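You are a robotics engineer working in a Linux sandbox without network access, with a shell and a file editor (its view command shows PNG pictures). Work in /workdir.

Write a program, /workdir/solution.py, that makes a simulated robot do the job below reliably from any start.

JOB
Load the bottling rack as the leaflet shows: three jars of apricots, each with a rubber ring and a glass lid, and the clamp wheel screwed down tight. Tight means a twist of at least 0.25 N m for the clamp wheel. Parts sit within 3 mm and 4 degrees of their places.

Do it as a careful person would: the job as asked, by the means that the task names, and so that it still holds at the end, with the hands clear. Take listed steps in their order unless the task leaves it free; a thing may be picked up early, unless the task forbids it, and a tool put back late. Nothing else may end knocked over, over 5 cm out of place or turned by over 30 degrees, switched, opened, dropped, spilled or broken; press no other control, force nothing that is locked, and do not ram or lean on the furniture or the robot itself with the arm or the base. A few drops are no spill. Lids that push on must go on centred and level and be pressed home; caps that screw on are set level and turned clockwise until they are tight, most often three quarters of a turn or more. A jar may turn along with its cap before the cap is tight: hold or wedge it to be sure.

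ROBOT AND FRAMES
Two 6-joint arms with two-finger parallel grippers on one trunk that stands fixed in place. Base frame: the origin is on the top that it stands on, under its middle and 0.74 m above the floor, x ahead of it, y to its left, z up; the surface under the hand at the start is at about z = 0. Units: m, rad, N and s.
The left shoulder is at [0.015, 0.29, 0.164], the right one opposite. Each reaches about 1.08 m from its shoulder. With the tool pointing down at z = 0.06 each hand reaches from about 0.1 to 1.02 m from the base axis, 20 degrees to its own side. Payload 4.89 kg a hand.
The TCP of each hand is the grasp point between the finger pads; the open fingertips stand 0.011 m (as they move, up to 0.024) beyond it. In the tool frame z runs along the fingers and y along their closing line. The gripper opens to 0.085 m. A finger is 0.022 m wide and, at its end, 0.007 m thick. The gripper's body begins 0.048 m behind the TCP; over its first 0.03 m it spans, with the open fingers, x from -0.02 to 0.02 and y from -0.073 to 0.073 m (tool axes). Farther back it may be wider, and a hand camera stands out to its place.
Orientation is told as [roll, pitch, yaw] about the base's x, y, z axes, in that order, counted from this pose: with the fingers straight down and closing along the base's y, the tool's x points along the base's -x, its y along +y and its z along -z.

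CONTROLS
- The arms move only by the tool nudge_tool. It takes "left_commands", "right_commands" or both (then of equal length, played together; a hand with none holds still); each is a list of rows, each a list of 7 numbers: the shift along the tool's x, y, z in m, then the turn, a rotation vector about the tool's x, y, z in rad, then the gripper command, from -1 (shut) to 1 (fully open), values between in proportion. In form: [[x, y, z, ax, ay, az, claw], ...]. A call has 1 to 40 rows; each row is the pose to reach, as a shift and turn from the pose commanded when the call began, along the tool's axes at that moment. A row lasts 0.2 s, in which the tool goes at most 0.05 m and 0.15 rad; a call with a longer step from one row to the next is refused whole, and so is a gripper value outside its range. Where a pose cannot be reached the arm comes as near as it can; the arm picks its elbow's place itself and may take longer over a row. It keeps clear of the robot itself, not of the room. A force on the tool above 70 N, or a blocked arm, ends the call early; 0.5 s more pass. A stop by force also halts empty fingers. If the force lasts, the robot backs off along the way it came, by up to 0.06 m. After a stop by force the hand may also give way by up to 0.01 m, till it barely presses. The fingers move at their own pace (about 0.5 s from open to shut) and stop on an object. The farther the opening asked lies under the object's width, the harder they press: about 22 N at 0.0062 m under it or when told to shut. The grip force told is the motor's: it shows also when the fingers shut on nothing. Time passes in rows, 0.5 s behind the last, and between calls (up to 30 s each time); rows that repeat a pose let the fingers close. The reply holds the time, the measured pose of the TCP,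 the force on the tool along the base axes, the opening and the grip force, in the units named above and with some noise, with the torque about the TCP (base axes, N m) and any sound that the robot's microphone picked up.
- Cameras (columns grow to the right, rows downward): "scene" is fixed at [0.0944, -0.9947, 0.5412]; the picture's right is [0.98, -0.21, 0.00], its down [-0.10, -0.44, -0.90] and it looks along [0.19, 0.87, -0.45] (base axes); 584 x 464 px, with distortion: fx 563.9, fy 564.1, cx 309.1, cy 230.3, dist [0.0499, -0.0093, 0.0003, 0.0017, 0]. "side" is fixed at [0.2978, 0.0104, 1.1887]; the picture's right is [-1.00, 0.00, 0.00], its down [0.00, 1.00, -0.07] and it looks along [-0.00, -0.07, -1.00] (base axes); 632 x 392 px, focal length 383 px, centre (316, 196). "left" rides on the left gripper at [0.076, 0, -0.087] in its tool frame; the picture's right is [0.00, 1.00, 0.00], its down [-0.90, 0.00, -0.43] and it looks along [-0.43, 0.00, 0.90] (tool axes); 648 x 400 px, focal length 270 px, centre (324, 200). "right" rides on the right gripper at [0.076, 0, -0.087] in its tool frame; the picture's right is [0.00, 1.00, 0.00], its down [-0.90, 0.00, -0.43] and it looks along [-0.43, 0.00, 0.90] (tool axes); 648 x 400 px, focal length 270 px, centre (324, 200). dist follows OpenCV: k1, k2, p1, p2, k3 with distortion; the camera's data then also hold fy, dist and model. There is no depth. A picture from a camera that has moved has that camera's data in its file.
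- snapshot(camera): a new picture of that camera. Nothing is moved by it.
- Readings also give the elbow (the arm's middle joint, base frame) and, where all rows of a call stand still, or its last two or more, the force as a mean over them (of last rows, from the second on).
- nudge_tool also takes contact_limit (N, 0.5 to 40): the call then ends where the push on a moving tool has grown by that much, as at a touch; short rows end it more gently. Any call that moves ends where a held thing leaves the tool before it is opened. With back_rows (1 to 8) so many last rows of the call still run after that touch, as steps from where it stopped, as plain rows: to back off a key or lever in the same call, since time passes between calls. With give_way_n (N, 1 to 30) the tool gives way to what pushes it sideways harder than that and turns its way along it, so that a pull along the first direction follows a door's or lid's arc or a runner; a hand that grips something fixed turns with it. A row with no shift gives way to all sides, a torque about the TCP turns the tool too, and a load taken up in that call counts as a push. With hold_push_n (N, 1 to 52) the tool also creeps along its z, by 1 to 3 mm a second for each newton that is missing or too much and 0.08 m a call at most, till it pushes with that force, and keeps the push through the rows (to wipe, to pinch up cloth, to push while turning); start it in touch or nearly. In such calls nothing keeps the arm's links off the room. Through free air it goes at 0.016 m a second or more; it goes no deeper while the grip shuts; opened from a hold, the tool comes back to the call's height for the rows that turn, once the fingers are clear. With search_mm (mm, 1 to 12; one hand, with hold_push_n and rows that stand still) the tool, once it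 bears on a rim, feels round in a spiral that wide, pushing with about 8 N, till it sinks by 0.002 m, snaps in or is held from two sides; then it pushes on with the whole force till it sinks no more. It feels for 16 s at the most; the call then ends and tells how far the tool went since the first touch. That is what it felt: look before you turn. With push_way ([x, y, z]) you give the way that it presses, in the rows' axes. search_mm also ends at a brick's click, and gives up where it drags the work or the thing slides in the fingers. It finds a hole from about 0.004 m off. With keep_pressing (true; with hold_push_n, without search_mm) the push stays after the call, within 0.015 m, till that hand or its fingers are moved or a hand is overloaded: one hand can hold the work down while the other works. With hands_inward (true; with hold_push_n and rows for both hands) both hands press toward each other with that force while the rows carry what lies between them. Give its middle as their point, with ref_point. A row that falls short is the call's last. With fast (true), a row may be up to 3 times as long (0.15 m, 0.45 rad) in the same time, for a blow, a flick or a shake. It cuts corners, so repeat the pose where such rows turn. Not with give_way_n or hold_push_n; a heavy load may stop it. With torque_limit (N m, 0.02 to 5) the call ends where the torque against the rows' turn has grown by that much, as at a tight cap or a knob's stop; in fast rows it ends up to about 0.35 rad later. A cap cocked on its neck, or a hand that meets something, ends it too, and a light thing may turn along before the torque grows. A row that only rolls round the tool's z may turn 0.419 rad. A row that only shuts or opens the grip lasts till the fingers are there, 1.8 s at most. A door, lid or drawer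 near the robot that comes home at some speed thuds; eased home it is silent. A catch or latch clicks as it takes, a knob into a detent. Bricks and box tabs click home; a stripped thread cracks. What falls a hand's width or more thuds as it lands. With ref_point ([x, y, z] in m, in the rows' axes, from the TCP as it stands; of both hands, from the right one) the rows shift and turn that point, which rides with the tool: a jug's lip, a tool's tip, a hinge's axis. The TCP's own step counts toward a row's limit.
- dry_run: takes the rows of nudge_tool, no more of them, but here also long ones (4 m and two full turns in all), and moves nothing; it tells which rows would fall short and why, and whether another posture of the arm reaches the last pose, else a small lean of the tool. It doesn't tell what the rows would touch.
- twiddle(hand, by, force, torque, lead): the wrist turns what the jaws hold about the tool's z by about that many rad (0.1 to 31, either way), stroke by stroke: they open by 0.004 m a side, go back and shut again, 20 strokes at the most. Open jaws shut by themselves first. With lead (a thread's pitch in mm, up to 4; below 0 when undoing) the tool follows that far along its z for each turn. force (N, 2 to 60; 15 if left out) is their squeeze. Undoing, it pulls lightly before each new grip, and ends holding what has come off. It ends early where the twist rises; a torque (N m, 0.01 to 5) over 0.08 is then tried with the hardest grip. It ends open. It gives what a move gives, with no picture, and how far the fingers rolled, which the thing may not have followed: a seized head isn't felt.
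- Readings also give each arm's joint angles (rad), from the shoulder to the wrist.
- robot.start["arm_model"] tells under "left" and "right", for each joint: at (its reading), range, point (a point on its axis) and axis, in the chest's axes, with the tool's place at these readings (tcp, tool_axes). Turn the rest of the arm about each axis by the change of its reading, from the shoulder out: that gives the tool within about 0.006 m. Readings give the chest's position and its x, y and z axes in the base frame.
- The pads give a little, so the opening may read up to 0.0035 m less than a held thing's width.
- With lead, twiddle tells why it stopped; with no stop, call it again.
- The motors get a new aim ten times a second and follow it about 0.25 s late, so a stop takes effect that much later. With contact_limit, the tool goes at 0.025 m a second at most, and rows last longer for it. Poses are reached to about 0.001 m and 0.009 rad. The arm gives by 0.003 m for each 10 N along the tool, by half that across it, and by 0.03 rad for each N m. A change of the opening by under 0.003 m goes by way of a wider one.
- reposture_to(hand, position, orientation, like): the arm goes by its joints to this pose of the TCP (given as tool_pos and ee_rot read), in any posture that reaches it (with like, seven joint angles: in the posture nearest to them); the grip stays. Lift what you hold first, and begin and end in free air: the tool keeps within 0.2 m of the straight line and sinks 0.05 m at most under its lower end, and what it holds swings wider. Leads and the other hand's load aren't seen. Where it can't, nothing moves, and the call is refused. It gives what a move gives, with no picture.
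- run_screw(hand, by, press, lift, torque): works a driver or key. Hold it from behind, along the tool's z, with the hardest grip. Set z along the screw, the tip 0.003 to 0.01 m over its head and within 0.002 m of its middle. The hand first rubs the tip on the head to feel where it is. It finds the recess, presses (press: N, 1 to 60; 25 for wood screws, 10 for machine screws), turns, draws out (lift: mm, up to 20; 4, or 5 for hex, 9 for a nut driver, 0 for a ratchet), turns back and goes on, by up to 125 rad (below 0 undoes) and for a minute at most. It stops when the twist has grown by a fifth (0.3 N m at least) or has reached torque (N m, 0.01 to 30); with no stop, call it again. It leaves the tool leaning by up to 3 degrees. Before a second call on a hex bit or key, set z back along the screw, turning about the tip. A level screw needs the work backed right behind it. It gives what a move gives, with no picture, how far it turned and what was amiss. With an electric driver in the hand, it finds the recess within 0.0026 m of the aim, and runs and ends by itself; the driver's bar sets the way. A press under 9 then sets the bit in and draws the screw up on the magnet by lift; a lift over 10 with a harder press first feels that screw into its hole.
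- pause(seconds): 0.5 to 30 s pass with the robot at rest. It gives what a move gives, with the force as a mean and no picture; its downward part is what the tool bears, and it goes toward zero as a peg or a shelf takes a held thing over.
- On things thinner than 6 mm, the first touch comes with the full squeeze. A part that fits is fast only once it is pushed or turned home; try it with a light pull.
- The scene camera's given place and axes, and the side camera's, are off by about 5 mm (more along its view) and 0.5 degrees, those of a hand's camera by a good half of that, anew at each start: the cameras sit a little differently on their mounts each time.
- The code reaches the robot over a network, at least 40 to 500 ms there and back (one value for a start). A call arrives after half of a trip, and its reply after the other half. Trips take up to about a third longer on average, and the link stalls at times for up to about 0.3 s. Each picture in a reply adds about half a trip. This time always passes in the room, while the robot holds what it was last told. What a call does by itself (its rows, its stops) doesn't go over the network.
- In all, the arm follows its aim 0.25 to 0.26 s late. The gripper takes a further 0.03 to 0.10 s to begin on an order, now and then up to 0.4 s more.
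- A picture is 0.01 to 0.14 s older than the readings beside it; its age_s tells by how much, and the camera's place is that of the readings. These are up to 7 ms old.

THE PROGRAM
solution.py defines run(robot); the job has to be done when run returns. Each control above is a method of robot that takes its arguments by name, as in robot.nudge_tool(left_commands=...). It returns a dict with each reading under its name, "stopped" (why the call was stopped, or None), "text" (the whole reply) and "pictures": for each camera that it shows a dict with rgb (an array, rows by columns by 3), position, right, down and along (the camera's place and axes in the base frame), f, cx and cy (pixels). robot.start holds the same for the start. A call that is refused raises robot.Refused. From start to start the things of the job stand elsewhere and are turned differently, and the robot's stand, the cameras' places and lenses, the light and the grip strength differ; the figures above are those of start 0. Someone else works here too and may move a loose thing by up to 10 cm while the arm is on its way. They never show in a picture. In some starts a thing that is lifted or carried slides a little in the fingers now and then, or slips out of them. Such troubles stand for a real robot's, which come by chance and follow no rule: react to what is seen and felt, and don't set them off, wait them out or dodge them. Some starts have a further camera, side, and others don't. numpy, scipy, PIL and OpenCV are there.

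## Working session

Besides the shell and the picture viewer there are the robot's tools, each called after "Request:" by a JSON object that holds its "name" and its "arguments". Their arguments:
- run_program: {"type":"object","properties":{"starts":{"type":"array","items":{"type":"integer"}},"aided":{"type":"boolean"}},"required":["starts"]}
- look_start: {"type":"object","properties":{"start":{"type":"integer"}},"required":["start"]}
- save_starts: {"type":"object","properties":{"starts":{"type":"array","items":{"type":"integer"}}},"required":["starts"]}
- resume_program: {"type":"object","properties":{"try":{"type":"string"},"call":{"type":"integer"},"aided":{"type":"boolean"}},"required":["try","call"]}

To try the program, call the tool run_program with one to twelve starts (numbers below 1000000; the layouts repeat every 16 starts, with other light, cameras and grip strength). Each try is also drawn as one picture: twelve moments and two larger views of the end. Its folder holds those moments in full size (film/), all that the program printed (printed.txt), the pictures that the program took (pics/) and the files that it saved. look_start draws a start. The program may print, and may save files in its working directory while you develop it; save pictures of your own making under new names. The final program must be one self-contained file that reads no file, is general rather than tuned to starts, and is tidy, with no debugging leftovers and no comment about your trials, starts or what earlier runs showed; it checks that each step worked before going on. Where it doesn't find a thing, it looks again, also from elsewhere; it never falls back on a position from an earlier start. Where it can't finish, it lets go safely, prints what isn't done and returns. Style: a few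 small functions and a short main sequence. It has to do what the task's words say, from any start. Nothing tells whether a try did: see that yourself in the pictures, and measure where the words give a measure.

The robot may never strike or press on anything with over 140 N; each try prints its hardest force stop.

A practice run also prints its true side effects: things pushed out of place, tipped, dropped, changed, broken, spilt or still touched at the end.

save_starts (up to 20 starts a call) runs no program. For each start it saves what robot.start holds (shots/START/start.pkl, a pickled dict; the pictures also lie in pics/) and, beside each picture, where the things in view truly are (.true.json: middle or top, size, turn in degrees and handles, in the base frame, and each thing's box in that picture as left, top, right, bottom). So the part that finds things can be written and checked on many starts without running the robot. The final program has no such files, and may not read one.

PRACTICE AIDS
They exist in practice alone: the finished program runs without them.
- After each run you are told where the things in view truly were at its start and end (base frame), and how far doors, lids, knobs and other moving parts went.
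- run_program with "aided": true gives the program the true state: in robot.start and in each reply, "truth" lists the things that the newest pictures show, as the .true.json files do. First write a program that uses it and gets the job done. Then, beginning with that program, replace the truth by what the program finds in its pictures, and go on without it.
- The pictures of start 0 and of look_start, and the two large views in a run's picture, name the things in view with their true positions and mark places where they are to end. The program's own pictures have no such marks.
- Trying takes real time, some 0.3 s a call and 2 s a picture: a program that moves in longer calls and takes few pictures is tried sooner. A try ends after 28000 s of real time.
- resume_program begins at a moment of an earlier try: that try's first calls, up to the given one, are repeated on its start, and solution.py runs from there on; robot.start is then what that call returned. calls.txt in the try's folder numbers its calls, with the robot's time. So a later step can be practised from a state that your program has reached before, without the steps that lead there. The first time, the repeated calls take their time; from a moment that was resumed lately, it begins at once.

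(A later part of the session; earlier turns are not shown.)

```bash
cd /workdir; for s in 124 125 126 127 128 129 130 131 132 133 134 135; do echo "== $s: $(cat runs/035_start$s/printed.txt | head -5)"; done; cat dev/seq.py; cat dev/sp.py; head -30 runs/035_start130/calls.txt; ls runs/035_start130/pics | grep png | tr '\n' ' '
```

```text
== 124: The rack is loaded, and the wheel is tight at 0.61 N m.
== 125: The rack is loaded, and the wheel is tight at 0.47 N m.
== 126: The rack is loaded, and the wheel is tight at 0.43 N m.
== 127: The rack is loaded, and the wheel is tight at 0.44 N m.
== 128: The rack is loaded, and the wheel is tight at 0.51 N m.
== 129: The rack is loaded, and the wheel is tight at 0.47 N m.
== 130: The rack is loaded, and the wheel is tight at 0.49 N m.
== 131: The rack is loaded, and the wheel is tight at 0.48 N m.
== 132: The rack is loaded, and the wheel is tight at 0.41 N m.
== 133: The rack is loaded, and the wheel is tight at 0.48 N m.
== 134: The rack is loaded, and the wheel is tight at 0.50 N m.
== 135: The rack is loaded, and the wheel is tight at 0.43 N m.
# sequence of the program's own pictures in a clean run: TCP height and place, from each picture's camera data
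import sys,glob,json,os,numpy as np
for d in sorted(glob.glob(f'/workdir/runs/{sys.argv[1]}*')):
    out=[]
    for f in sorted(glob.glob(d+'/pics/*.json')):
        n=os.path.basename(f)[:-5]
        if n.startswith('000') or not n.endswith(('left','right')): continue
        j=json.load(open(f)); R=np.transpose([j['right'],j['down'],j['along']])
        M=np.transpose([[0,1,0],[-.9,0,-.43],[-.43,0,.9]]); T=R@np.linalg.inv(M)
        p=np.array(j['position'])-T@[.076,0,-.087]
        out.append((n,p))
    if len(sys.argv)>2:
        for n,p in out[:int(sys.argv[2])]: print(n,np.round(p,3))
    else:
        lows=[i for i,(n,p) in enumerate(out) if p[2]<.07]
        print(os.path.basename(d),'grips',len(lows),'| high looks after first grip:',[n for n,p in out[lows[0]:] if p[2]>.22])
# show saved pictures of a run: sp.py run name...
import sys,cv2,numpy as np
ims=[]
for n in sys.argv[2:]:
    im=cv2.imread(f'/workdir/runs/{sys.argv[1]}/pics/{n}.png'); cv2.putText(im,n,(5,20),0,.6,(0,255,255),2); ims.append(im)
if len(ims)%2 and len(ims)>1: ims.append(ims[0]*0)
cv2.imwrite('/tmp/o.png',ims[0] if len(ims)==1 else np.vstack([np.hstack(ims[k:k+2]) for k in range(0,len(ims),2)]))
1 1.3 s nudge_tool
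2 2.4 s nudge_tool
3 7.3 s nudge_tool
4 11.6 s nudge_tool
5 11.8 s dry_run
6 14.1 s nudge_tool
7 14.3 s snapshot
8 15.6 s dry_run
9 18.5 s nudge_tool
10 18.7 s snapshot
11 20.2 s dry_run
12 23.1 s nudge_tool
13 23.3 s snapshot
14 24.9 s dry_run
15 29.0 s nudge_tool
16 29.2 s snapshot
17 30.6 s dry_run
18 34.7 s nudge_tool
19 34.9 s snapshot
20 36.3 s dry_run
21 40.4 s nudge_tool
22 40.6 s snapshot
23 48.2 s nudge_tool
24 53.1 s nudge_tool
25 55.6 s nudge_tool
26 55.8 s dry_run
27 60.8 s nudge_tool
28 65.5 s nudge_tool
29 65.6 s snapshot
30 67.1 s dry_run
000_left.png 000_right.png 000_scene.png 000_side.png 009_left.png 012_left.png 016_left.png 020_left.png 024_left.png 028_left.png 038_right.png 042_right.png 046_right.png 050_right.png 054_right.png 066_right.png 077_right.png 096_right.png 105_right.png 115_right.png 141_left.png 149_left.png 161_left.png 181_left.png 189_left.png 199_left.png 225_left.png 230_left.png 241_left.png 269_left.png 279_left.png 283_left.png 290_left.png 300_left.png 326_left.png 335_left.png 345_left.png 362_left.png 371_left.png 381_left.png 401_right.png 406_right.png 420_right.png 424_right.png 431_right.png 442_right.png 446_right.png 452_right.png 461_right.png 471_right.png 474_right.png 482_right.png 485_right.png 494_right.png 524_right.png 529_right.png 532_right.png 543_right.png 547_right.png 550_right.png 559_right.png 568_right.png 588_right.png 593_right.png 602_right.png 612_right.png 
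```

```bash
cd /workdir; for s in 128 130 131 132 135; do echo "== $s"; python dev/seq.py 035_start$s 200 | tail -n +9 | awk '{printf "%s | ", $0} END{print ""}'; done
```

```text
== 128
053_left [ 0.334 -0.011  0.139] | 057_left [0.316 0.03  0.15 ] | 061_left [0.361 0.019 0.14 ] | 065_left [0.369 0.34  0.126] | 070_left [0.368 0.346 0.046] | 086_left [0.405 0.335 0.25 ] | 090_left [0.371 0.343 0.127] | 098_left [0.369 0.342 0.046] | 108_left [ 0.437 -0.024  0.166] | 124_left [0.156 0.081 0.127] | 130_left [0.157 0.082 0.047] | 142_left [0.325 0.099 0.167] | 158_left [ 0.296 -0.166  0.127] | 168_left [ 0.298 -0.167  0.046] | 178_left [ 0.294 -0.077  0.166] | 192_left [ 0.295 -0.273  0.127] | 199_left [ 0.294 -0.272  0.034] | 208_left [ 0.436 -0.025  0.141] | 245_left [ 0.259 -0.349  0.126] | 252_left [ 0.258 -0.35   0.034] | 263_left [0.327 0.099 0.137] | 289_left [ 0.222 -0.427  0.162] | 296_left [ 0.222 -0.427  0.127] | 333_right [ 0.229 -0.417  0.127] | 341_right [ 0.23  -0.417  0.033] | 351_right [ 0.319 -0.122  0.136] | 375_right [ 0.429 -0.403  0.129] | 383_right [ 0.425 -0.404  0.023] | 393_right [0.441 0.002 0.14 ] | 409_right [ 0.455 -0.505  0.126] | 421_right [ 0.453 -0.503  0.023] | 431_right [0.327 0.098 0.142] | 447_right [ 0.436 -0.223  0.127] | 452_right [ 0.434 -0.223  0.023] | 462_right [ 0.35  -0.01   0.144] | 476_right [0.185 0.229 0.126] | 484_right [0.186 0.23  0.041] | 493_right [0.383 0.032 0.16 ] | 502_right [0.345 0.006 0.17 ] | 
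== 130
046_right [ 0.275 -0.03   0.148] | 050_right [0.291 0.013 0.139] | 054_right [0.403 0.167 0.128] | 066_right [0.401 0.171 0.045] | 077_right [0.373 0.067 0.166] | 096_right [0.457 0.332 0.127] | 105_right [0.454 0.332 0.046] | 115_right [0.216 0.034 0.167] | 141_left [0.289 0.485 0.127] | 149_left [0.285 0.487 0.046] | 161_left [ 0.344 -0.103  0.162] | 181_left [ 0.224 -0.2    0.128] | 189_left [ 0.223 -0.206  0.035] | 199_left [0.379 0.056 0.138] | 225_left [ 0.219 -0.292  0.128] | 230_left [ 0.218 -0.292  0.035] | 241_left [0.208 0.01  0.137] | 269_left [ 0.213 -0.378  0.156] | 279_left [ 0.216 -0.376  0.125] | 283_left [ 0.212 -0.377  0.128] | 290_left [ 0.214 -0.376  0.034] | 300_left [ 0.342 -0.092  0.134] | 326_left [ 0.333 -0.285  0.126] | 335_left [ 0.332 -0.287  0.023] | 345_left [0.379 0.057 0.146] | 362_left [ 0.317 -0.403  0.127] | 371_left [ 0.316 -0.402  0.023] | 381_left [0.211 0.01  0.142] | 401_right [ 0.419 -0.472  0.127] | 406_right [ 0.415 -0.468  0.022] | 420_right [ 0.416 -0.435  0.249] | 424_right [ 0.485 -0.373  0.129] | 431_right [ 0.481 -0.371  0.022] | 442_right [ 0.479 -0.372  0.249] | 446_right [ 0.479 -0.369  0.127] | 452_right [ 0.479 -0.37   0.023] | 461_right [ 0.338 -0.092  0.145] | 471_right [ 0.313 -0.056  0.247] | 474_right [ 0.338 -0.093  0.145] | 482_right [ 0.32  -0.052  0.249] | 485_right [ 0.337 -0.095  0.144] | 494_right [ 0.32  -0.055  0.249] | 524_right [ 0.376 -0.369  0.248] | 529_right [ 0.38  -0.368  0.308] | 532_right [ 0.381 -0.352  0.126] | 543_right [ 0.374 -0.372  0.023] | 547_right [ 0.375 -0.374  0.124] | 550_right [ 0.453 -0.366  0.127] | 559_right [ 0.452 -0.366  0.022] | 568_right [ 0.337 -0.091  0.143] | 588_right [0.166 0.237 0.126] | 593_right [0.168 0.234 0.041] | 602_right [0.334 0.028 0.159] | 612_right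 [ 0.305 -0.003  0.167] | 
== 131
053_left [0.34  0.448 0.339] | 057_left [0.356 0.156 0.241] | 061_left [0.254 0.178 0.139] | 065_left [0.249 0.124 0.152] | 070_left [0.267 0.215 0.139] | 082_right [0.276 0.189 0.14 ] | 086_right [0.24  0.162 0.15 ] | 089_right [0.244 0.209 0.141] | 093_right [0.228 0.394 0.126] | 101_right [0.23  0.397 0.045] | 112_right [0.353 0.178 0.166] | 135_left [0.226 0.623 0.127] | 139_left [0.225 0.645 0.128] | 147_left [0.224 0.641 0.046] | 151_left [0.225 0.641 0.127] | 154_left [0.061 0.57  0.129] | 162_left [0.067 0.57  0.042] | 172_left [0.3   0.322 0.165] | 189_left [0.448 0.097 0.341] | 192_left [0.26  0.08  0.338] | 201_right [ 0.451 -0.1    0.34 ] | 205_right [ 0.261 -0.08   0.34 ] | 208_right [ 0.477 -0.45   0.341] | 211_right [ 0.34  -0.452  0.341] | 214_right [ 0.17  -0.7    0.339] | 220_left [0.482 0.451 0.341] | 223_left [0.341 0.451 0.339] | 229_left [0.175 0.712 0.128] | 234_left [0.174 0.712 0.046] | 245_left [0.196 0.126 0.167] | 252_left [0.22  0.161 0.249] | 256_left [0.196 0.125 0.176] | 275_left [0.263 0.021 0.127] | 283_left [0.263 0.019 0.034] | 293_left [0.351 0.165 0.136] | 320_right [ 0.244 -0.151  0.125] | 325_right [ 0.244 -0.15   0.034] | 335_right [0.25  0.294 0.139] | 358_right [ 0.252 -0.063  0.129] | 367_right [ 0.253 -0.065  0.033] | 378_right [0.18  0.142 0.137] | 404_right [ 0.365 -0.09   0.128] | 409_right [ 0.367 -0.086  0.023] | 418_right [0.352 0.177 0.142] | 436_right [ 0.442 -0.248  0.126] | 441_right [ 0.446 -0.244  0.022] | 452_right [0.253 0.293 0.144] | 469_right [ 0.427 -0.007  0.124] | 475_right [ 0.425 -0.007  0.023] | 485_right [0.18  0.142 0.144] | 504_left [0.392 0.407 0.127] | 514_left [0.391 0.402 0.041] | 523_left [0.301 0.182 0.162] | 532_left [0.26  0.195 0.171] | 
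== 132
050_right [0.196 0.053 0.15 ] | 054_right [0.2   0.096 0.138] | 059_right [ 0.342 -0.16   0.125] | 063_right [ 0.353 -0.183  0.127] | 073_right [ 0.349 -0.183  0.046] | 083_right [0.306 0.127 0.167] | 105_right [0.129 0.279 0.125] | 113_right [0.128 0.278 0.046] | 125_right [0.127 0.278 0.249] | 129_right [0.13  0.279 0.126] | 134_right [0.128 0.277 0.045] | 145_right [0.156 0.162 0.163] | 153_right [0.178 0.118 0.247] | 156_right [0.159 0.16  0.162] | 175_right [0.26  0.341 0.127] | 182_right [0.263 0.346 0.046] | 193_right [ 0.205 -0.011  0.165] | 208_right [ 0.222 -0.17   0.126] | 215_right [ 0.221 -0.175  0.034] | 225_right [0.305 0.122 0.14 ] | 253_left [ 0.216 -0.261  0.13 ] | 262_left [ 0.219 -0.261  0.034] | 272_left [0.211 0.089 0.137] | 293_left [ 0.215 -0.343  0.126] | 299_left [ 0.218 -0.345  0.033] | 309_left [ 0.205 -0.011  0.139] | 337_left [0.377 0.017 0.126] | 349_left [0.378 0.024 0.023] | 358_left [0.31  0.098 0.14 ] | 378_left [ 0.13  -0.243  0.125] | 389_left [ 0.127 -0.248  0.023] | 398_left [0.212 0.087 0.143] | 420_right [ 0.345 -0.467  0.127] | 428_right [ 0.35  -0.467  0.022] | 438_right [ 0.207 -0.012  0.143] | 454_right [0.522 0.26  0.126] | 461_right [0.523 0.26  0.04 ] | 471_right [0.247 0.114 0.16 ] | 481_right [0.213 0.082 0.169] | 
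== 135
046_right [ 0.261 -0.06   0.151] | 050_right [ 0.28  -0.018  0.14 ] | 054_right [0.248 0.181 0.126] | 061_right [0.254 0.155 0.046] | 072_right [ 0.386 -0.014  0.167] | 091_right [0.237 0.239 0.125] | 101_right [0.236 0.237 0.045] | 111_right [0.25  0.051 0.165] | 131_right [0.383 0.35  0.126] | 141_right [0.386 0.351 0.046] | 153_right [ 0.26  -0.124  0.166] | 172_right [ 0.263 -0.222  0.127] | 181_right [ 0.261 -0.216  0.034] | 191_right [ 0.383 -0.015  0.136] | 218_left [ 0.268 -0.3    0.127] | 229_left [ 0.268 -0.299  0.034] | 238_left [ 0.296 -0.021  0.138] | 266_left [ 0.275 -0.384  0.128] | 273_left [ 0.274 -0.385  0.034] | 282_left [ 0.261 -0.124  0.138] | 310_left [ 0.457 -0.035  0.126] | 318_left [ 0.456 -0.036  0.023] | 328_left [ 0.386 -0.038  0.143] | 343_left [ 0.454 -0.225  0.128] | 350_left [ 0.458 -0.225  0.022] | 360_left [ 0.296 -0.021  0.143] | 388_left [ 0.187 -0.424  0.129] | 399_left [ 0.192 -0.424  0.023] | 409_left [ 0.301 -0.173  0.143] | 430_left [0.438 0.178 0.128] | 437_left [0.437 0.174 0.041] | 442_left [0.437 0.172 0.127] | 445_left [0.435 0.176 0.127] | 448_left [0.403 0.133 0.125] | 454_left [0.403 0.133 0.041] | 464_left [ 0.322 -0.067  0.16 ] | 473_left [ 0.292 -0.035  0.169] | 
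```

```bash
cd /workdir; python dev/sp.py 035_start130 401_right 406_right 420_right 442_right 452_right 471_right 494_right 529_right; cp /tmp/o.png /tmp/o130.png
```

```text
(no output)
```

View /tmp/o130.png

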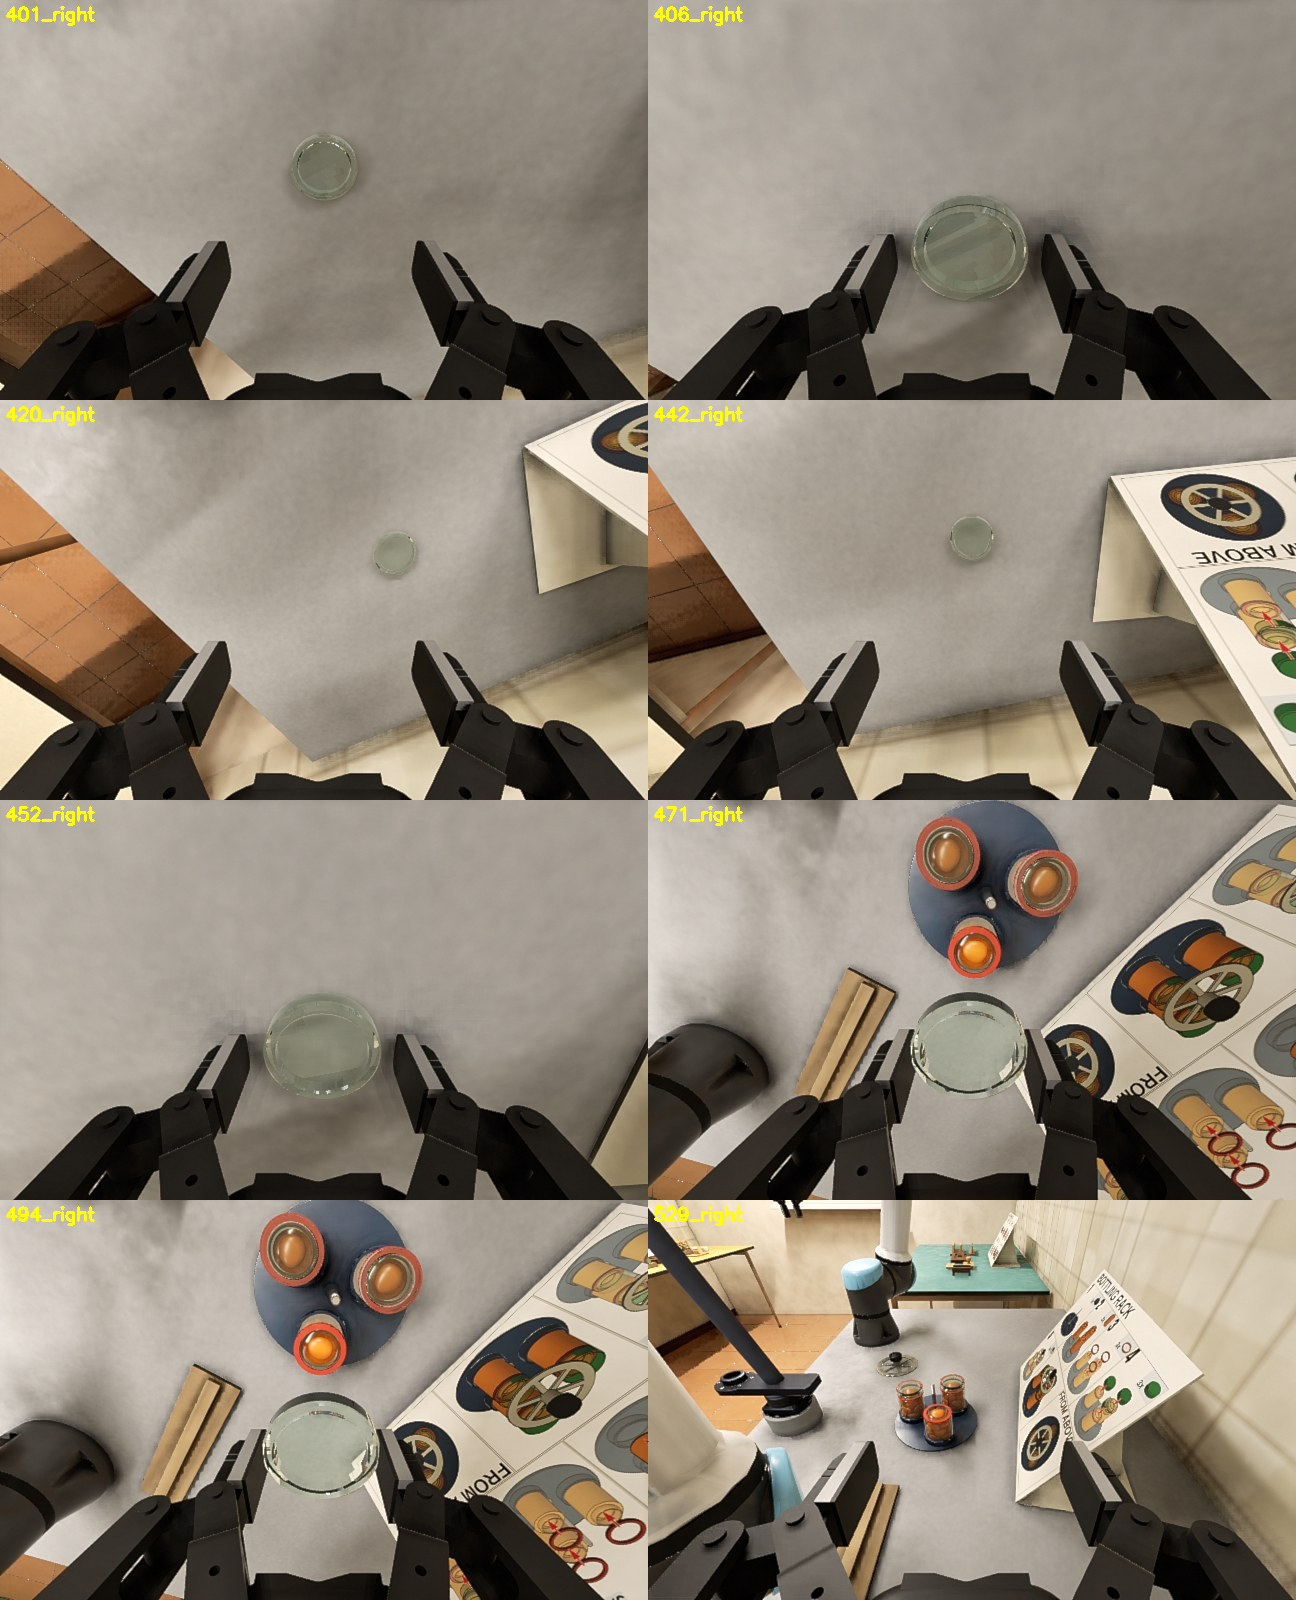

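View /workdir/runs/035_start130/film.png

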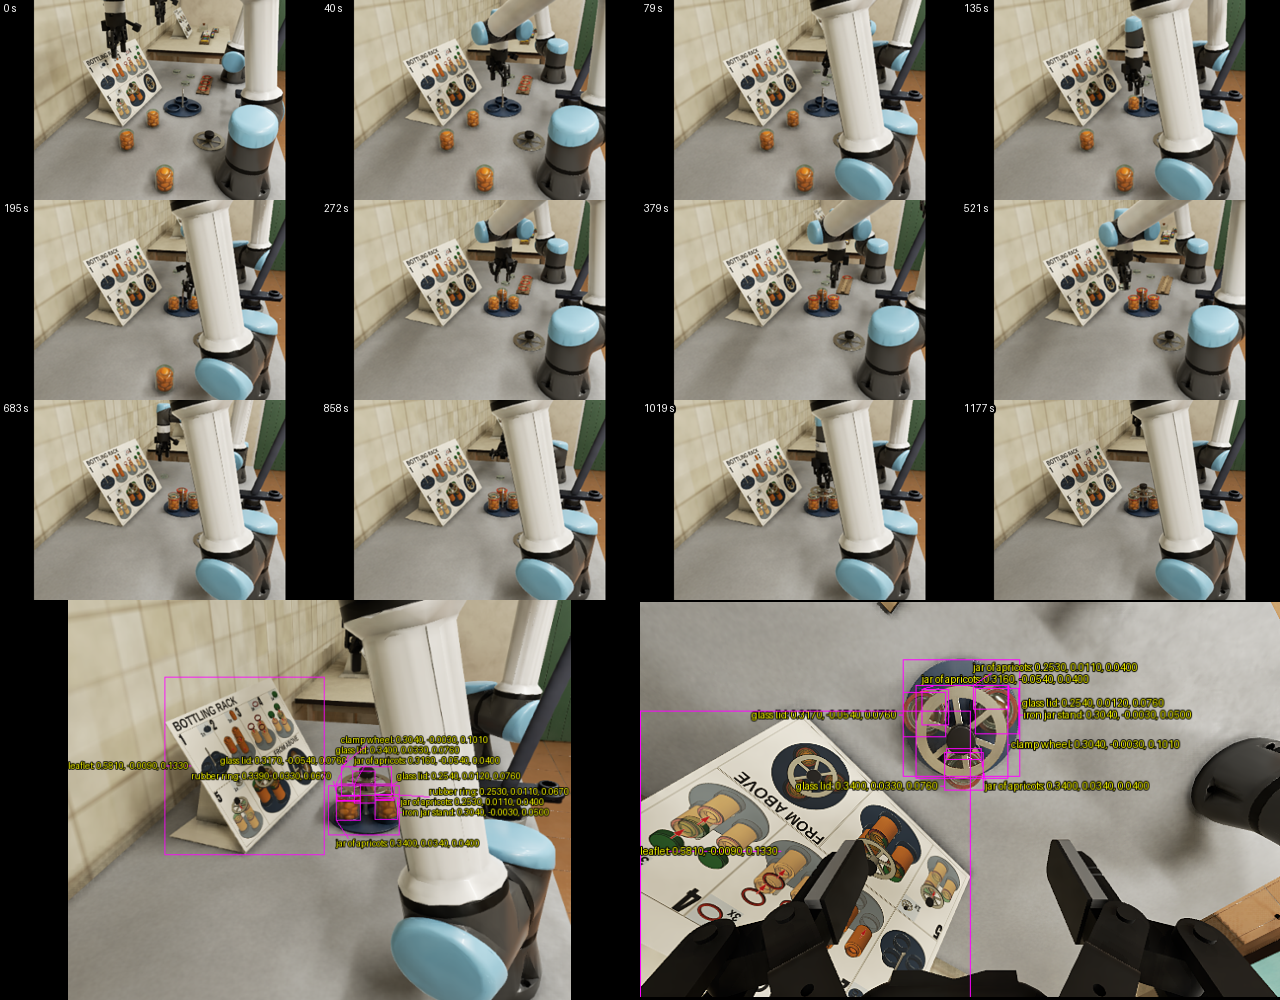

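```bash
cd /workdir; python dev/sp.py 035_start128 070_left 086_left 289_left 296_left; cp /tmp/o.png /tmp/a.png; python dev/sp.py 035_start132 113_right 125_right 145_right 153_right; cp /tmp/o.png /tmp/b.png; python - <<'E'
import cv2,numpy as np
cv2.imwrite('/tmp/o1.png',np.vstack([cv2.imread('/tmp/a.png'),cv2.imread('/tmp/b.png')]))
E
python dev/sp.py 035_start131 147_left 151_left 245_left 252_left; cp /tmp/o.png /tmp/a.png; python dev/sp.py 035_start135 430_left 437_left 442_left 448_left; cp /tmp/o.png /tmp/b.png; python - <<'E'
import cv2,numpy as np
cv2.imwrite('/tmp/o2.png',np.vstack([cv2.imread('/tmp/a.png'),cv2.imread('/tmp/b.png')]))
E
for s in 127 129; do echo "== $s"; python dev/seq.py 035_start$s 200 | awk '{printf "%s | ", $0} END{print ""}'; done
```

```text
== 127
010_left [0.45  0.102 0.338] | 014_left [0.26  0.078 0.342] | 024_right [ 0.452 -0.101  0.34 ] | 028_right [ 0.335 -0.005  0.24 ] | 032_right [ 0.271 -0.088  0.141] | 036_right [ 0.154 -0.07   0.15 ] | 041_right [ 0.174 -0.028  0.139] | 045_right [0.253 0.042 0.239] | 049_right [ 0.202 -0.054  0.141] | 053_right [ 0.16  -0.074  0.148] | 057_right [ 0.173 -0.03   0.14 ] | 068_left [ 0.24  -0.134  0.24 ] | 072_left [ 0.171 -0.054  0.142] | 075_left [ 0.163 -0.009  0.15 ] | 079_left [ 0.203 -0.034  0.14 ] | 083_left [0.213 0.133 0.128] | 092_left [0.207 0.141 0.046] | 102_left [ 0.274 -0.074  0.167] | 125_right [0.097 0.15  0.128] | 133_right [0.095 0.146 0.046] | 143_right [0.17  0.051 0.167] | 167_right [0.152 0.32  0.127] | 176_right [0.153 0.319 0.045] | 187_right [ 0.08  -0.098  0.164] | 207_right [ 0.322 -0.526  0.126] | 215_left [ 0.306 -0.348  0.126] | 220_left [ 0.297 -0.332  0.035] | 230_left [ 0.275 -0.075  0.139] | 254_left [ 0.304 -0.415  0.128] | 259_left [ 0.304 -0.417  0.034] |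 269_left [0.17  0.052 0.136] | 295_right [ 0.313 -0.503  0.127] | 300_right [ 0.312 -0.504  0.034] | 310_right [ 0.175 -0.028  0.137] | 332_right [ 0.421 -0.276  0.125] | 338_right [ 0.419 -0.274  0.023] | 347_right [ 0.278 -0.054  0.142] | 364_right [ 0.511 -0.414  0.126] | 370_right [ 0.51  -0.414  0.023] | 381_right [0.169 0.051 0.142] | 408_left [ 0.116 -0.298  0.129] | 420_left [ 0.116 -0.296  0.024] | 430_left [ 0.13  -0.157  0.143] | 444_left [0.355 0.148 0.129] | 451_left [0.356 0.151 0.041] | 460_left [ 0.207 -0.081  0.161] | 473_left [ 0.184 -0.043  0.171] | 
== 129
009_left [0.449 0.1   0.339] | 012_left [0.261 0.08  0.341] | 016_left [ 0.439 -0.098  0.239] | 020_left [ 0.346 -0.043  0.141] | 024_left [ 0.387 -0.032  0.15 ] | 028_left [ 0.451 -0.051  0.14 ] | 032_left [ 0.519 -0.132  0.24 ] | 036_left [ 0.423 -0.08   0.14 ] | 040_left [ 0.406 -0.04   0.15 ] | 044_left [ 0.45  -0.049  0.14 ] | 054_right [ 0.527 -0.011  0.24 ] | 058_right [ 0.445 -0.081  0.14 ] | 062_right [ 0.399 -0.083  0.151] | 066_right [ 0.426 -0.046  0.139] | 070_right [0.166 0.041 0.126] | 079_right [0.166 0.04  0.046] | 090_right [ 0.529 -0.048  0.165] | 106_right [0.279 0.12  0.128] | 111_right [0.28  0.123 0.046] | 121_right [0.392 0.021 0.166] | 136_right [0.265 0.335 0.126] | 144_right [0.263 0.333 0.046] | 155_right [ 0.4   -0.154  0.167] | 181_left [ 0.176 -0.183  0.129] | 187_left [ 0.176 -0.185  0.034] | 197_left [ 0.529 -0.07   0.14 ] | 221_left [ 0.201 -0.267  0.127] | 227_left [ 0.201 -0.267  0.034] | 238_left [0.389 0.022 0.138] | 260_left [ 0.226 -0.348  0.128] | 264_left [ 0.226 -0.348  0.035] | 273_left [ 0.401 -0.155  0.139] | 297_left [ 0.212 -0.07   0.126] | 302_left [ 0.211 -0.069  0.024] | 312_left [ 0.529 -0.07   0.144] | 330_left [ 0.334 -0.208  0.128] | 337_left [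 0.333 -0.206  0.023] | 348_left [0.391 0.022 0.143] | 365_left [ 0.437 -0.258  0.128] | 373_left [ 0.438 -0.255  0.023] | 382_left [ 0.4   -0.154  0.143] | 397_left [0.399 0.286 0.127] | 404_left [0.397 0.286 0.041] | 414_left [ 0.474 -0.085  0.161] | 427_left [ 0.433 -0.063  0.171] | 
```

View /tmp/o1.png

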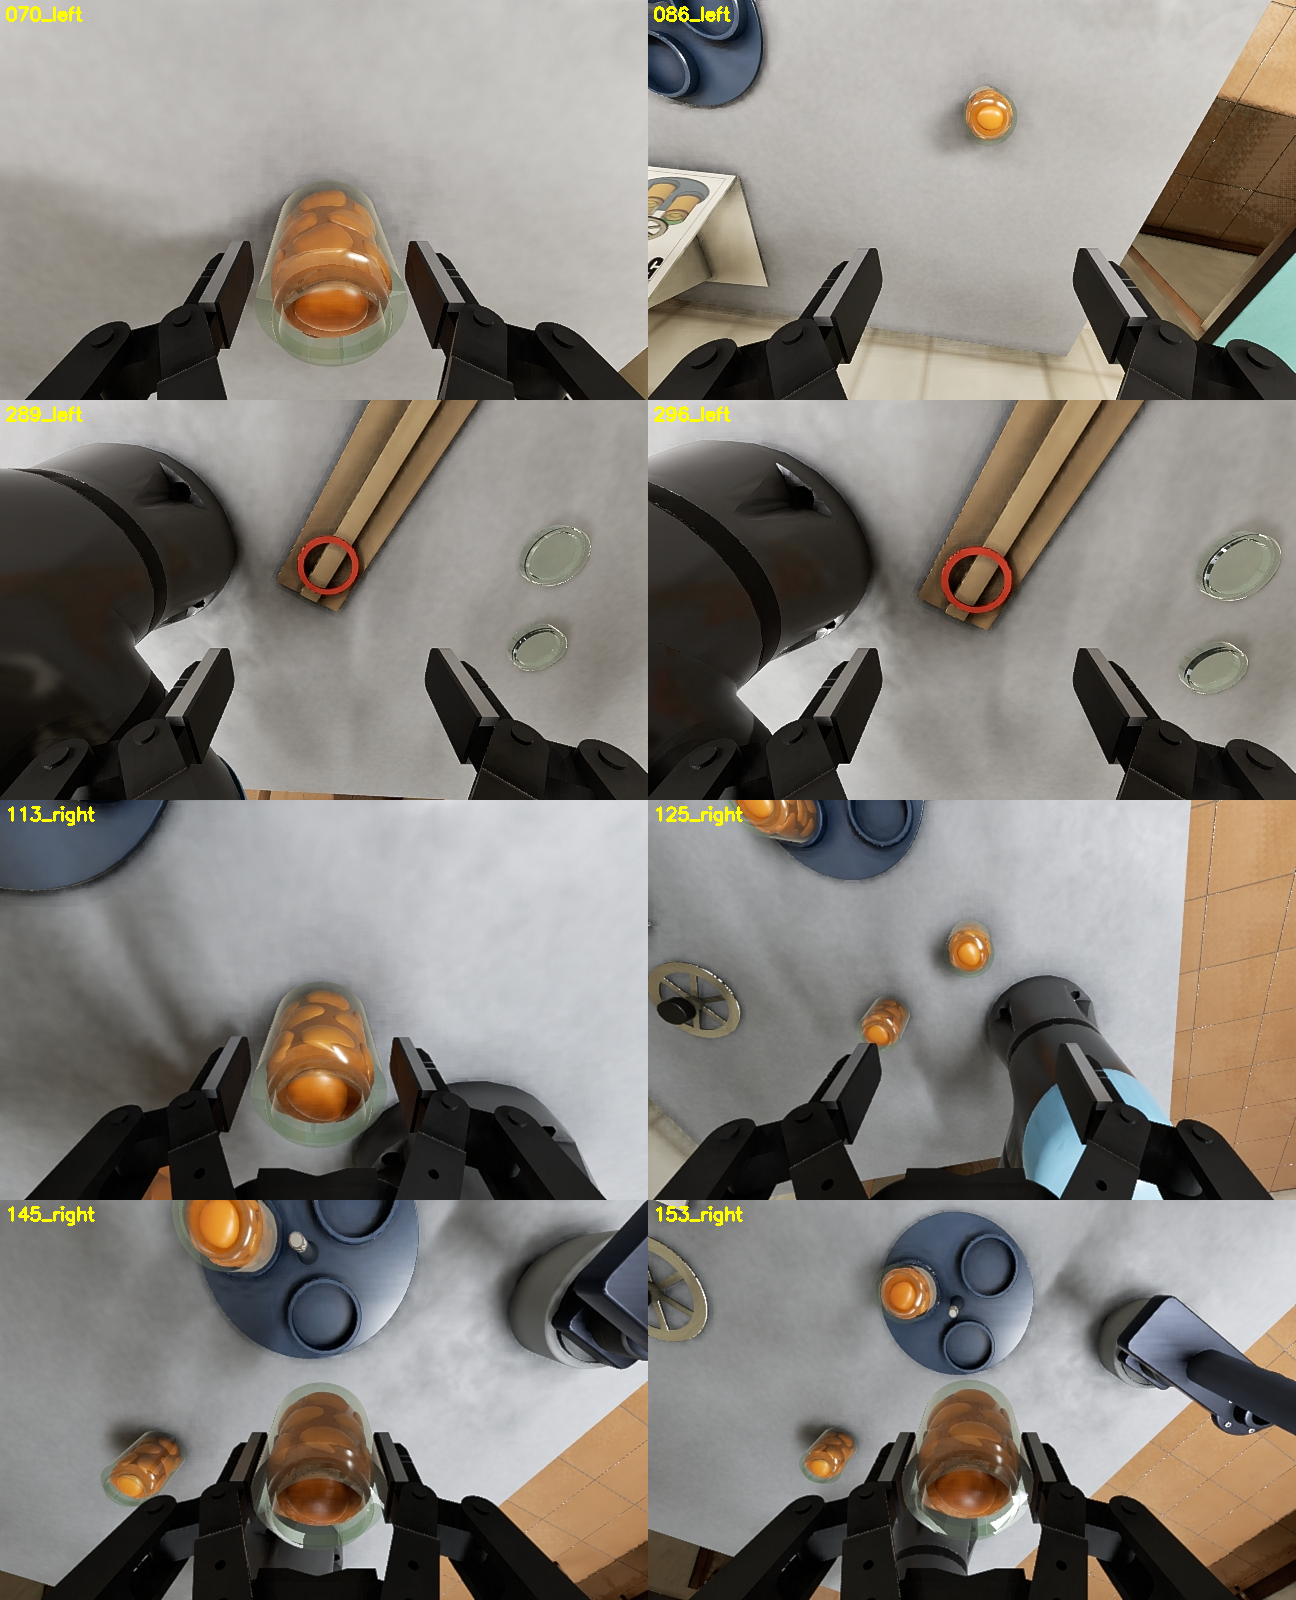

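View /tmp/o2.png

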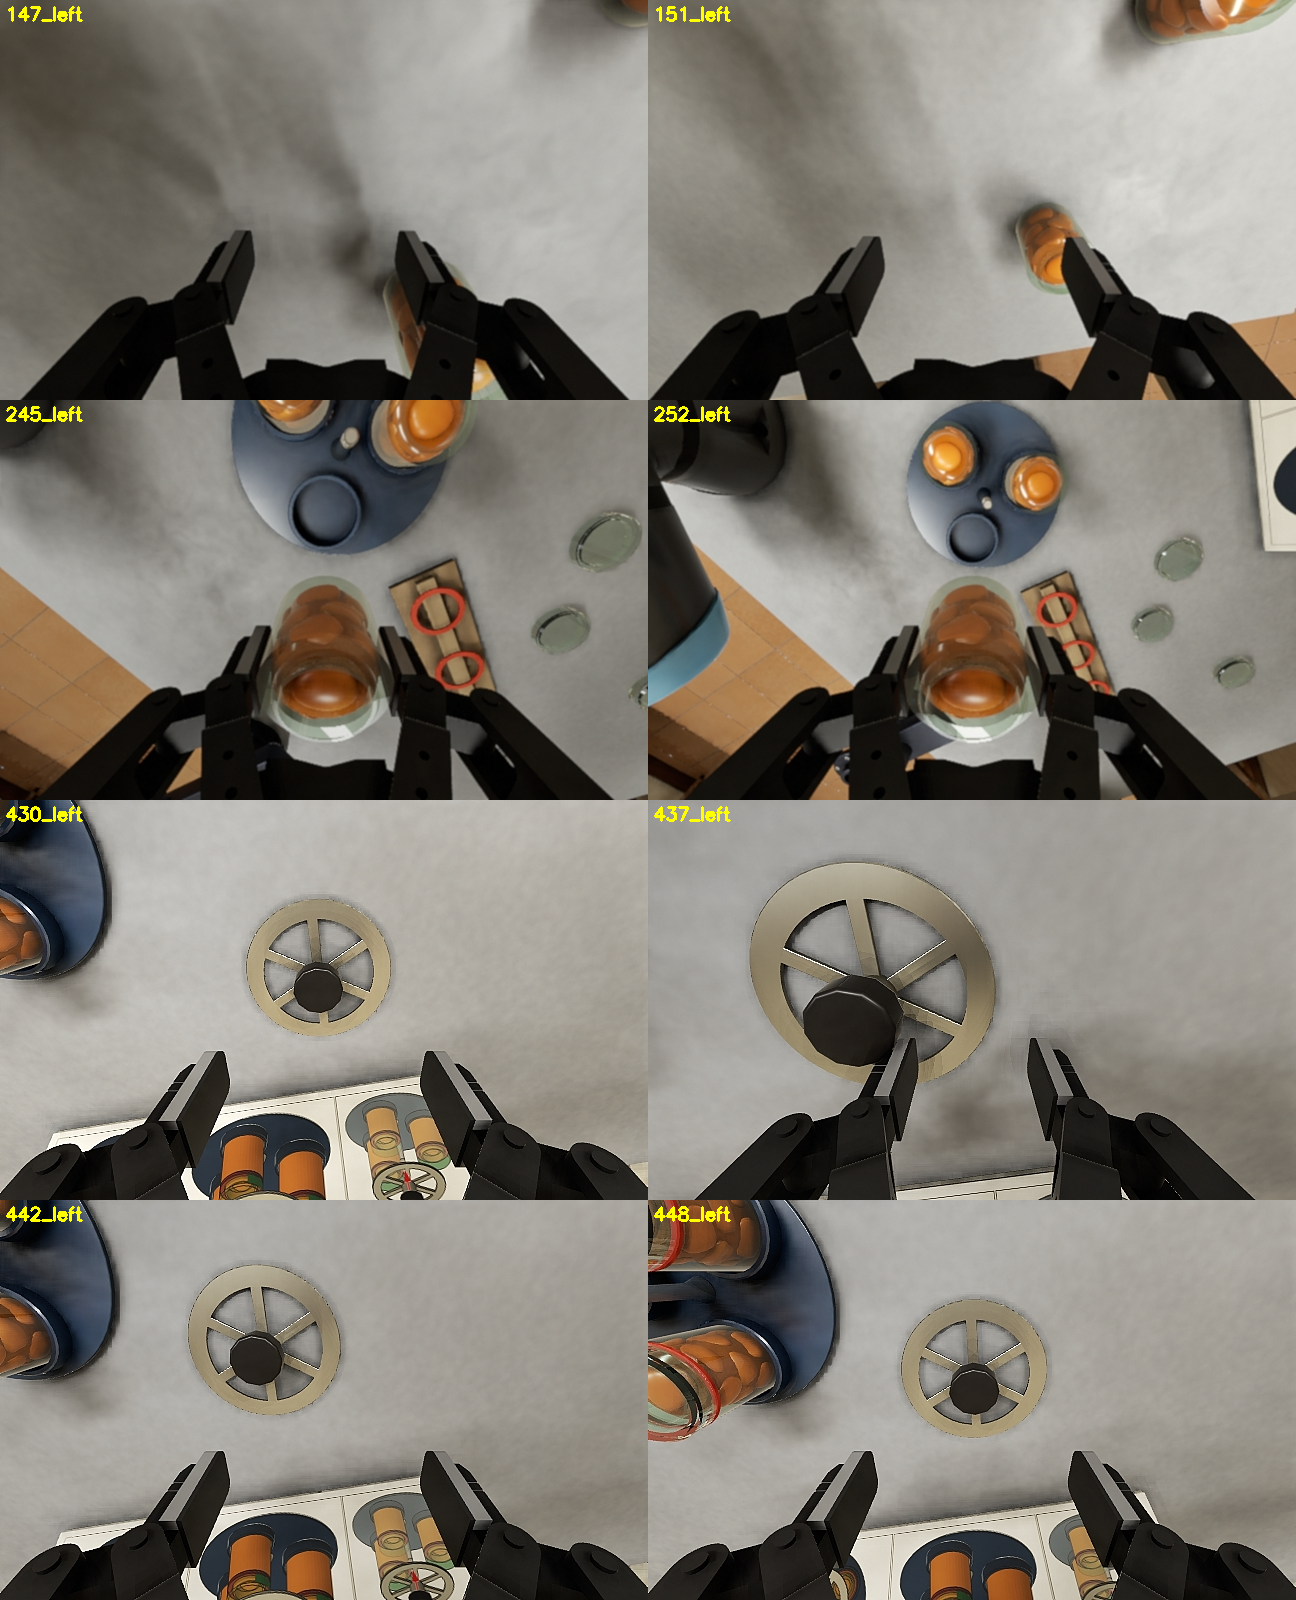

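```bash
cd /workdir; sed -n 280,335p runs/035_start128/calls.txt | tr '\n' ';'; echo; python dev/sp.py 035_start127 028_right 032_right 041_right 045_right; cp /tmp/o.png /tmp/a.png; python dev/sp.py 035_start129 016_left 020_left 028_left 032_left; cp /tmp/o.png /tmp/b.png; python - <<'E'
import cv2,numpy as np
cv2.imwrite('/tmp/o1.png',np.vstack([cv2.imread('/tmp/a.png'),cv2.imread('/tmp/b.png')]))
E
```

```text
280 488.0 s nudge_tool;281 488.3 s dry_run;282 488.6 s dry_run;283 489.5 s nudge_tool;284 489.8 s dry_run;285 494.7 s nudge_tool;286 499.7 s nudge_tool;287 504.6 s nudge_tool;288 504.9 s dry_run;289 509.8 s nudge_tool;290 513.0 s nudge_tool;291 513.2 s snapshot;292 515.4 s nudge_tool;293 520.1 s nudge_tool;294 521.3 s nudge_tool;295 522.4 s nudge_tool;296 523.6 s nudge_tool;297 524.8 s nudge_tool;298 525.0 s snapshot;299 526.6 s nudge_tool;300 528.0 s nudge_tool;301 529.3 s nudge_tool;302 530.7 s nudge_tool;303 532.1 s nudge_tool;304 533.9 s nudge_tool;305 534.1 s dry_run;306 539.1 s nudge_tool;307 541.7 s nudge_tool;308 541.9 s snapshot;309 544.5 s nudge_tool;310 545.7 s nudge_tool;311 546.8 s nudge_tool;312 548.1 s nudge_tool;313 549.3 s nudge_tool;314 551.4 s nudge_tool;315 553.0 s nudge_tool;316 554.7 s nudge_tool;317 556.3 s nudge_tool;318 558.2 s nudge_tool;319 561.6 s nudge_tool;320 562.7 s nudge_tool;321 564.3 s nudge_tool;322 565.9 s nudge_tool;323 567.4 s nudge_tool;324 568.8 s nudge_tool;325 570.0 s nudge_tool;326 573.8 s nudge_tool;327 575.4 s nudge_tool;328 575.9 s dry_run;329 580.5 s nudge_tool;330 580.8 s snapshot;331 583.1 s nudge_tool;332 584.3 s nudge_tool;333 585.4 s nudge_tool;334 586.6 s nudge_tool;335 591.5 s nudge_tool;
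```

View /tmp/o1.png

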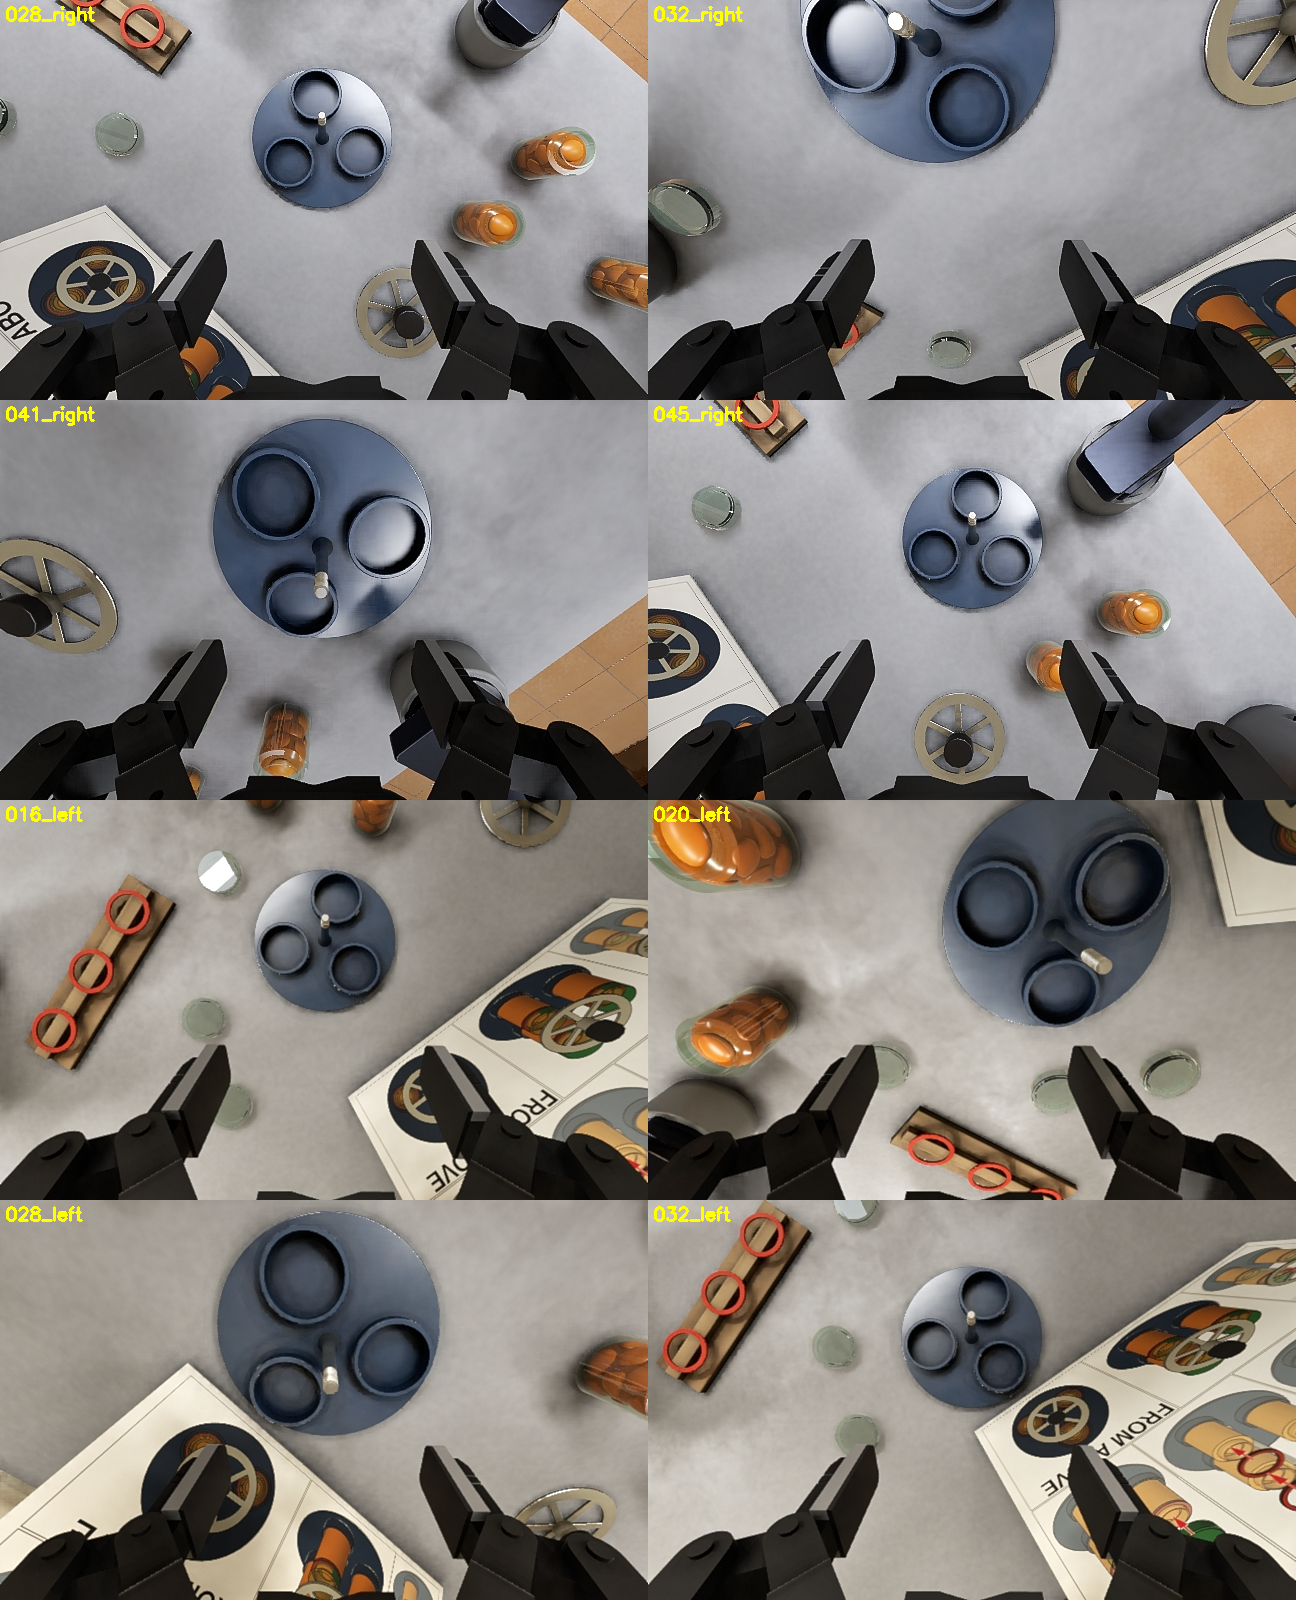

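```bash
cd /workdir; python - <<'E'
import glob,os
for s in (128,):
    calls=[l.split() for l in open(f'runs/035_start{s}/calls.txt')]
    snaps=[int(c[0]) for c in calls if c[-1]=='snapshot']
    pics=sorted(os.path.basename(f)[:-4] for f in glob.glob(f'runs/035_start{s}/pics/*.png') if not os.path.basename(f).startswith('000'))
    print(len(snaps),len(pics))
    m=dict(zip(pics,snaps)); print(m)
    a,b=m['263_left'],m['333_right']
    print('; '.join(' '.join(c) for c in calls[a-1:b]))
E
md5sum solution.py
```

```text
47 47
{'009_left': 7, '012_left': 10, '022_right': 17, '026_right': 20, '030_right': 23, '034_right': 26, '038_right': 29, '048_left': 36, '053_left': 39, '057_left': 42, '061_left': 45, '065_left': 48, '070_left': 52, '086_left': 66, '090_left': 69, '098_left': 76, '108_left': 85, '124_left': 98, '130_left': 104, '142_left': 114, '158_left': 128, '168_left': 137, '178_left': 146, '192_left': 159, '199_left': 165, '208_left': 174, '245_left': 208, '252_left': 214, '263_left': 224, '289_left': 248, '296_left': 255, '333_right': 291, '341_right': 298, '351_right': 308, '375_right': 330, '383_right': 338, '393_right': 347, '409_right': 363, '421_right': 374, '431_right': 384, '447_right': 399, '452_right': 404, '462_right': 413, '476_right': 427, '484_right': 434, '493_right': 443, '502_right': 452}
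224 422.1 s snapshot; 225 424.4 s nudge_tool; 226 425.6 s nudge_tool; 227 426.7 s nudge_tool; 228 427.9 s nudge_tool; 229 429.1 s nudge_tool; 230 431.2 s nudge_tool; 231 432.8 s nudge_tool; 232 434.5 s nudge_tool; 233 436.1 s nudge_tool; 234 437.3 s nudge_tool; 235 440.4 s nudge_tool; 236 441.6 s nudge_tool; 237 442.7 s nudge_tool; 238 444.3 s nudge_tool; 239 445.9 s nudge_tool; 240 447.4 s nudge_tool; 241 448.8 s nudge_tool; 242 449.9 s nudge_tool; 243 453.8 s nudge_tool; 244 455.4 s nudge_tool; 245 455.7 s dry_run; 246 460.7 s nudge_tool; 247 464.9 s nudge_tool; 248 465.1 s snapshot; 249 467.6 s nudge_tool; 250 472.6 s nudge_tool; 251 474.1 s nudge_tool; 252 475.5 s nudge_tool; 253 477.2 s nudge_tool; 254 478.8 s nudge_tool; 255 479.0 s snapshot; 256 480.3 s dry_run; 257 480.6 s dry_run; 258 480.8 s dry_run; 259 481.0 s dry_run; 260 481.3 s dry_run; 261 481.6 s dry_run; 262 481.9 s dry_run; 263 482.1 s dry_run; 264 482.4 s dry_run; 265 482.6 s dry_run; 266 483.0 s dry_run; 267 483.2 s dry_run; 268 483.5 s dry_run; 269 483.7 s dry_run; 270 484.1 s dry_run; 271 484.3 s dry_run; 272 484.6 s dry_run; 273 485.5 s nudge_tool; 274 485.7 s dry_run; 275 486.0 s dry_run; 276 486.2 s dry_run; 277 486.6 s dry_run; 278 486.8 s dry_run; 279 487.1 s dry_run; 280 488.0 s nudge_tool; 281 488.3 s dry_run; 282 488.6 s dry_run; 283 489.5 s nudge_tool; 284 489.8 s dry_run; 285 494.7 s nudge_tool; 286 499.7 s nudge_tool; 287 504.6 s nudge_tool; 288 504.9 s dry_run; 289 509.8 s nudge_tool; 290 513.0 s nudge_tool; 291 513.2 s snapshot
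f4c3f55601f99c38258e5f59732312d8  solution.py
```

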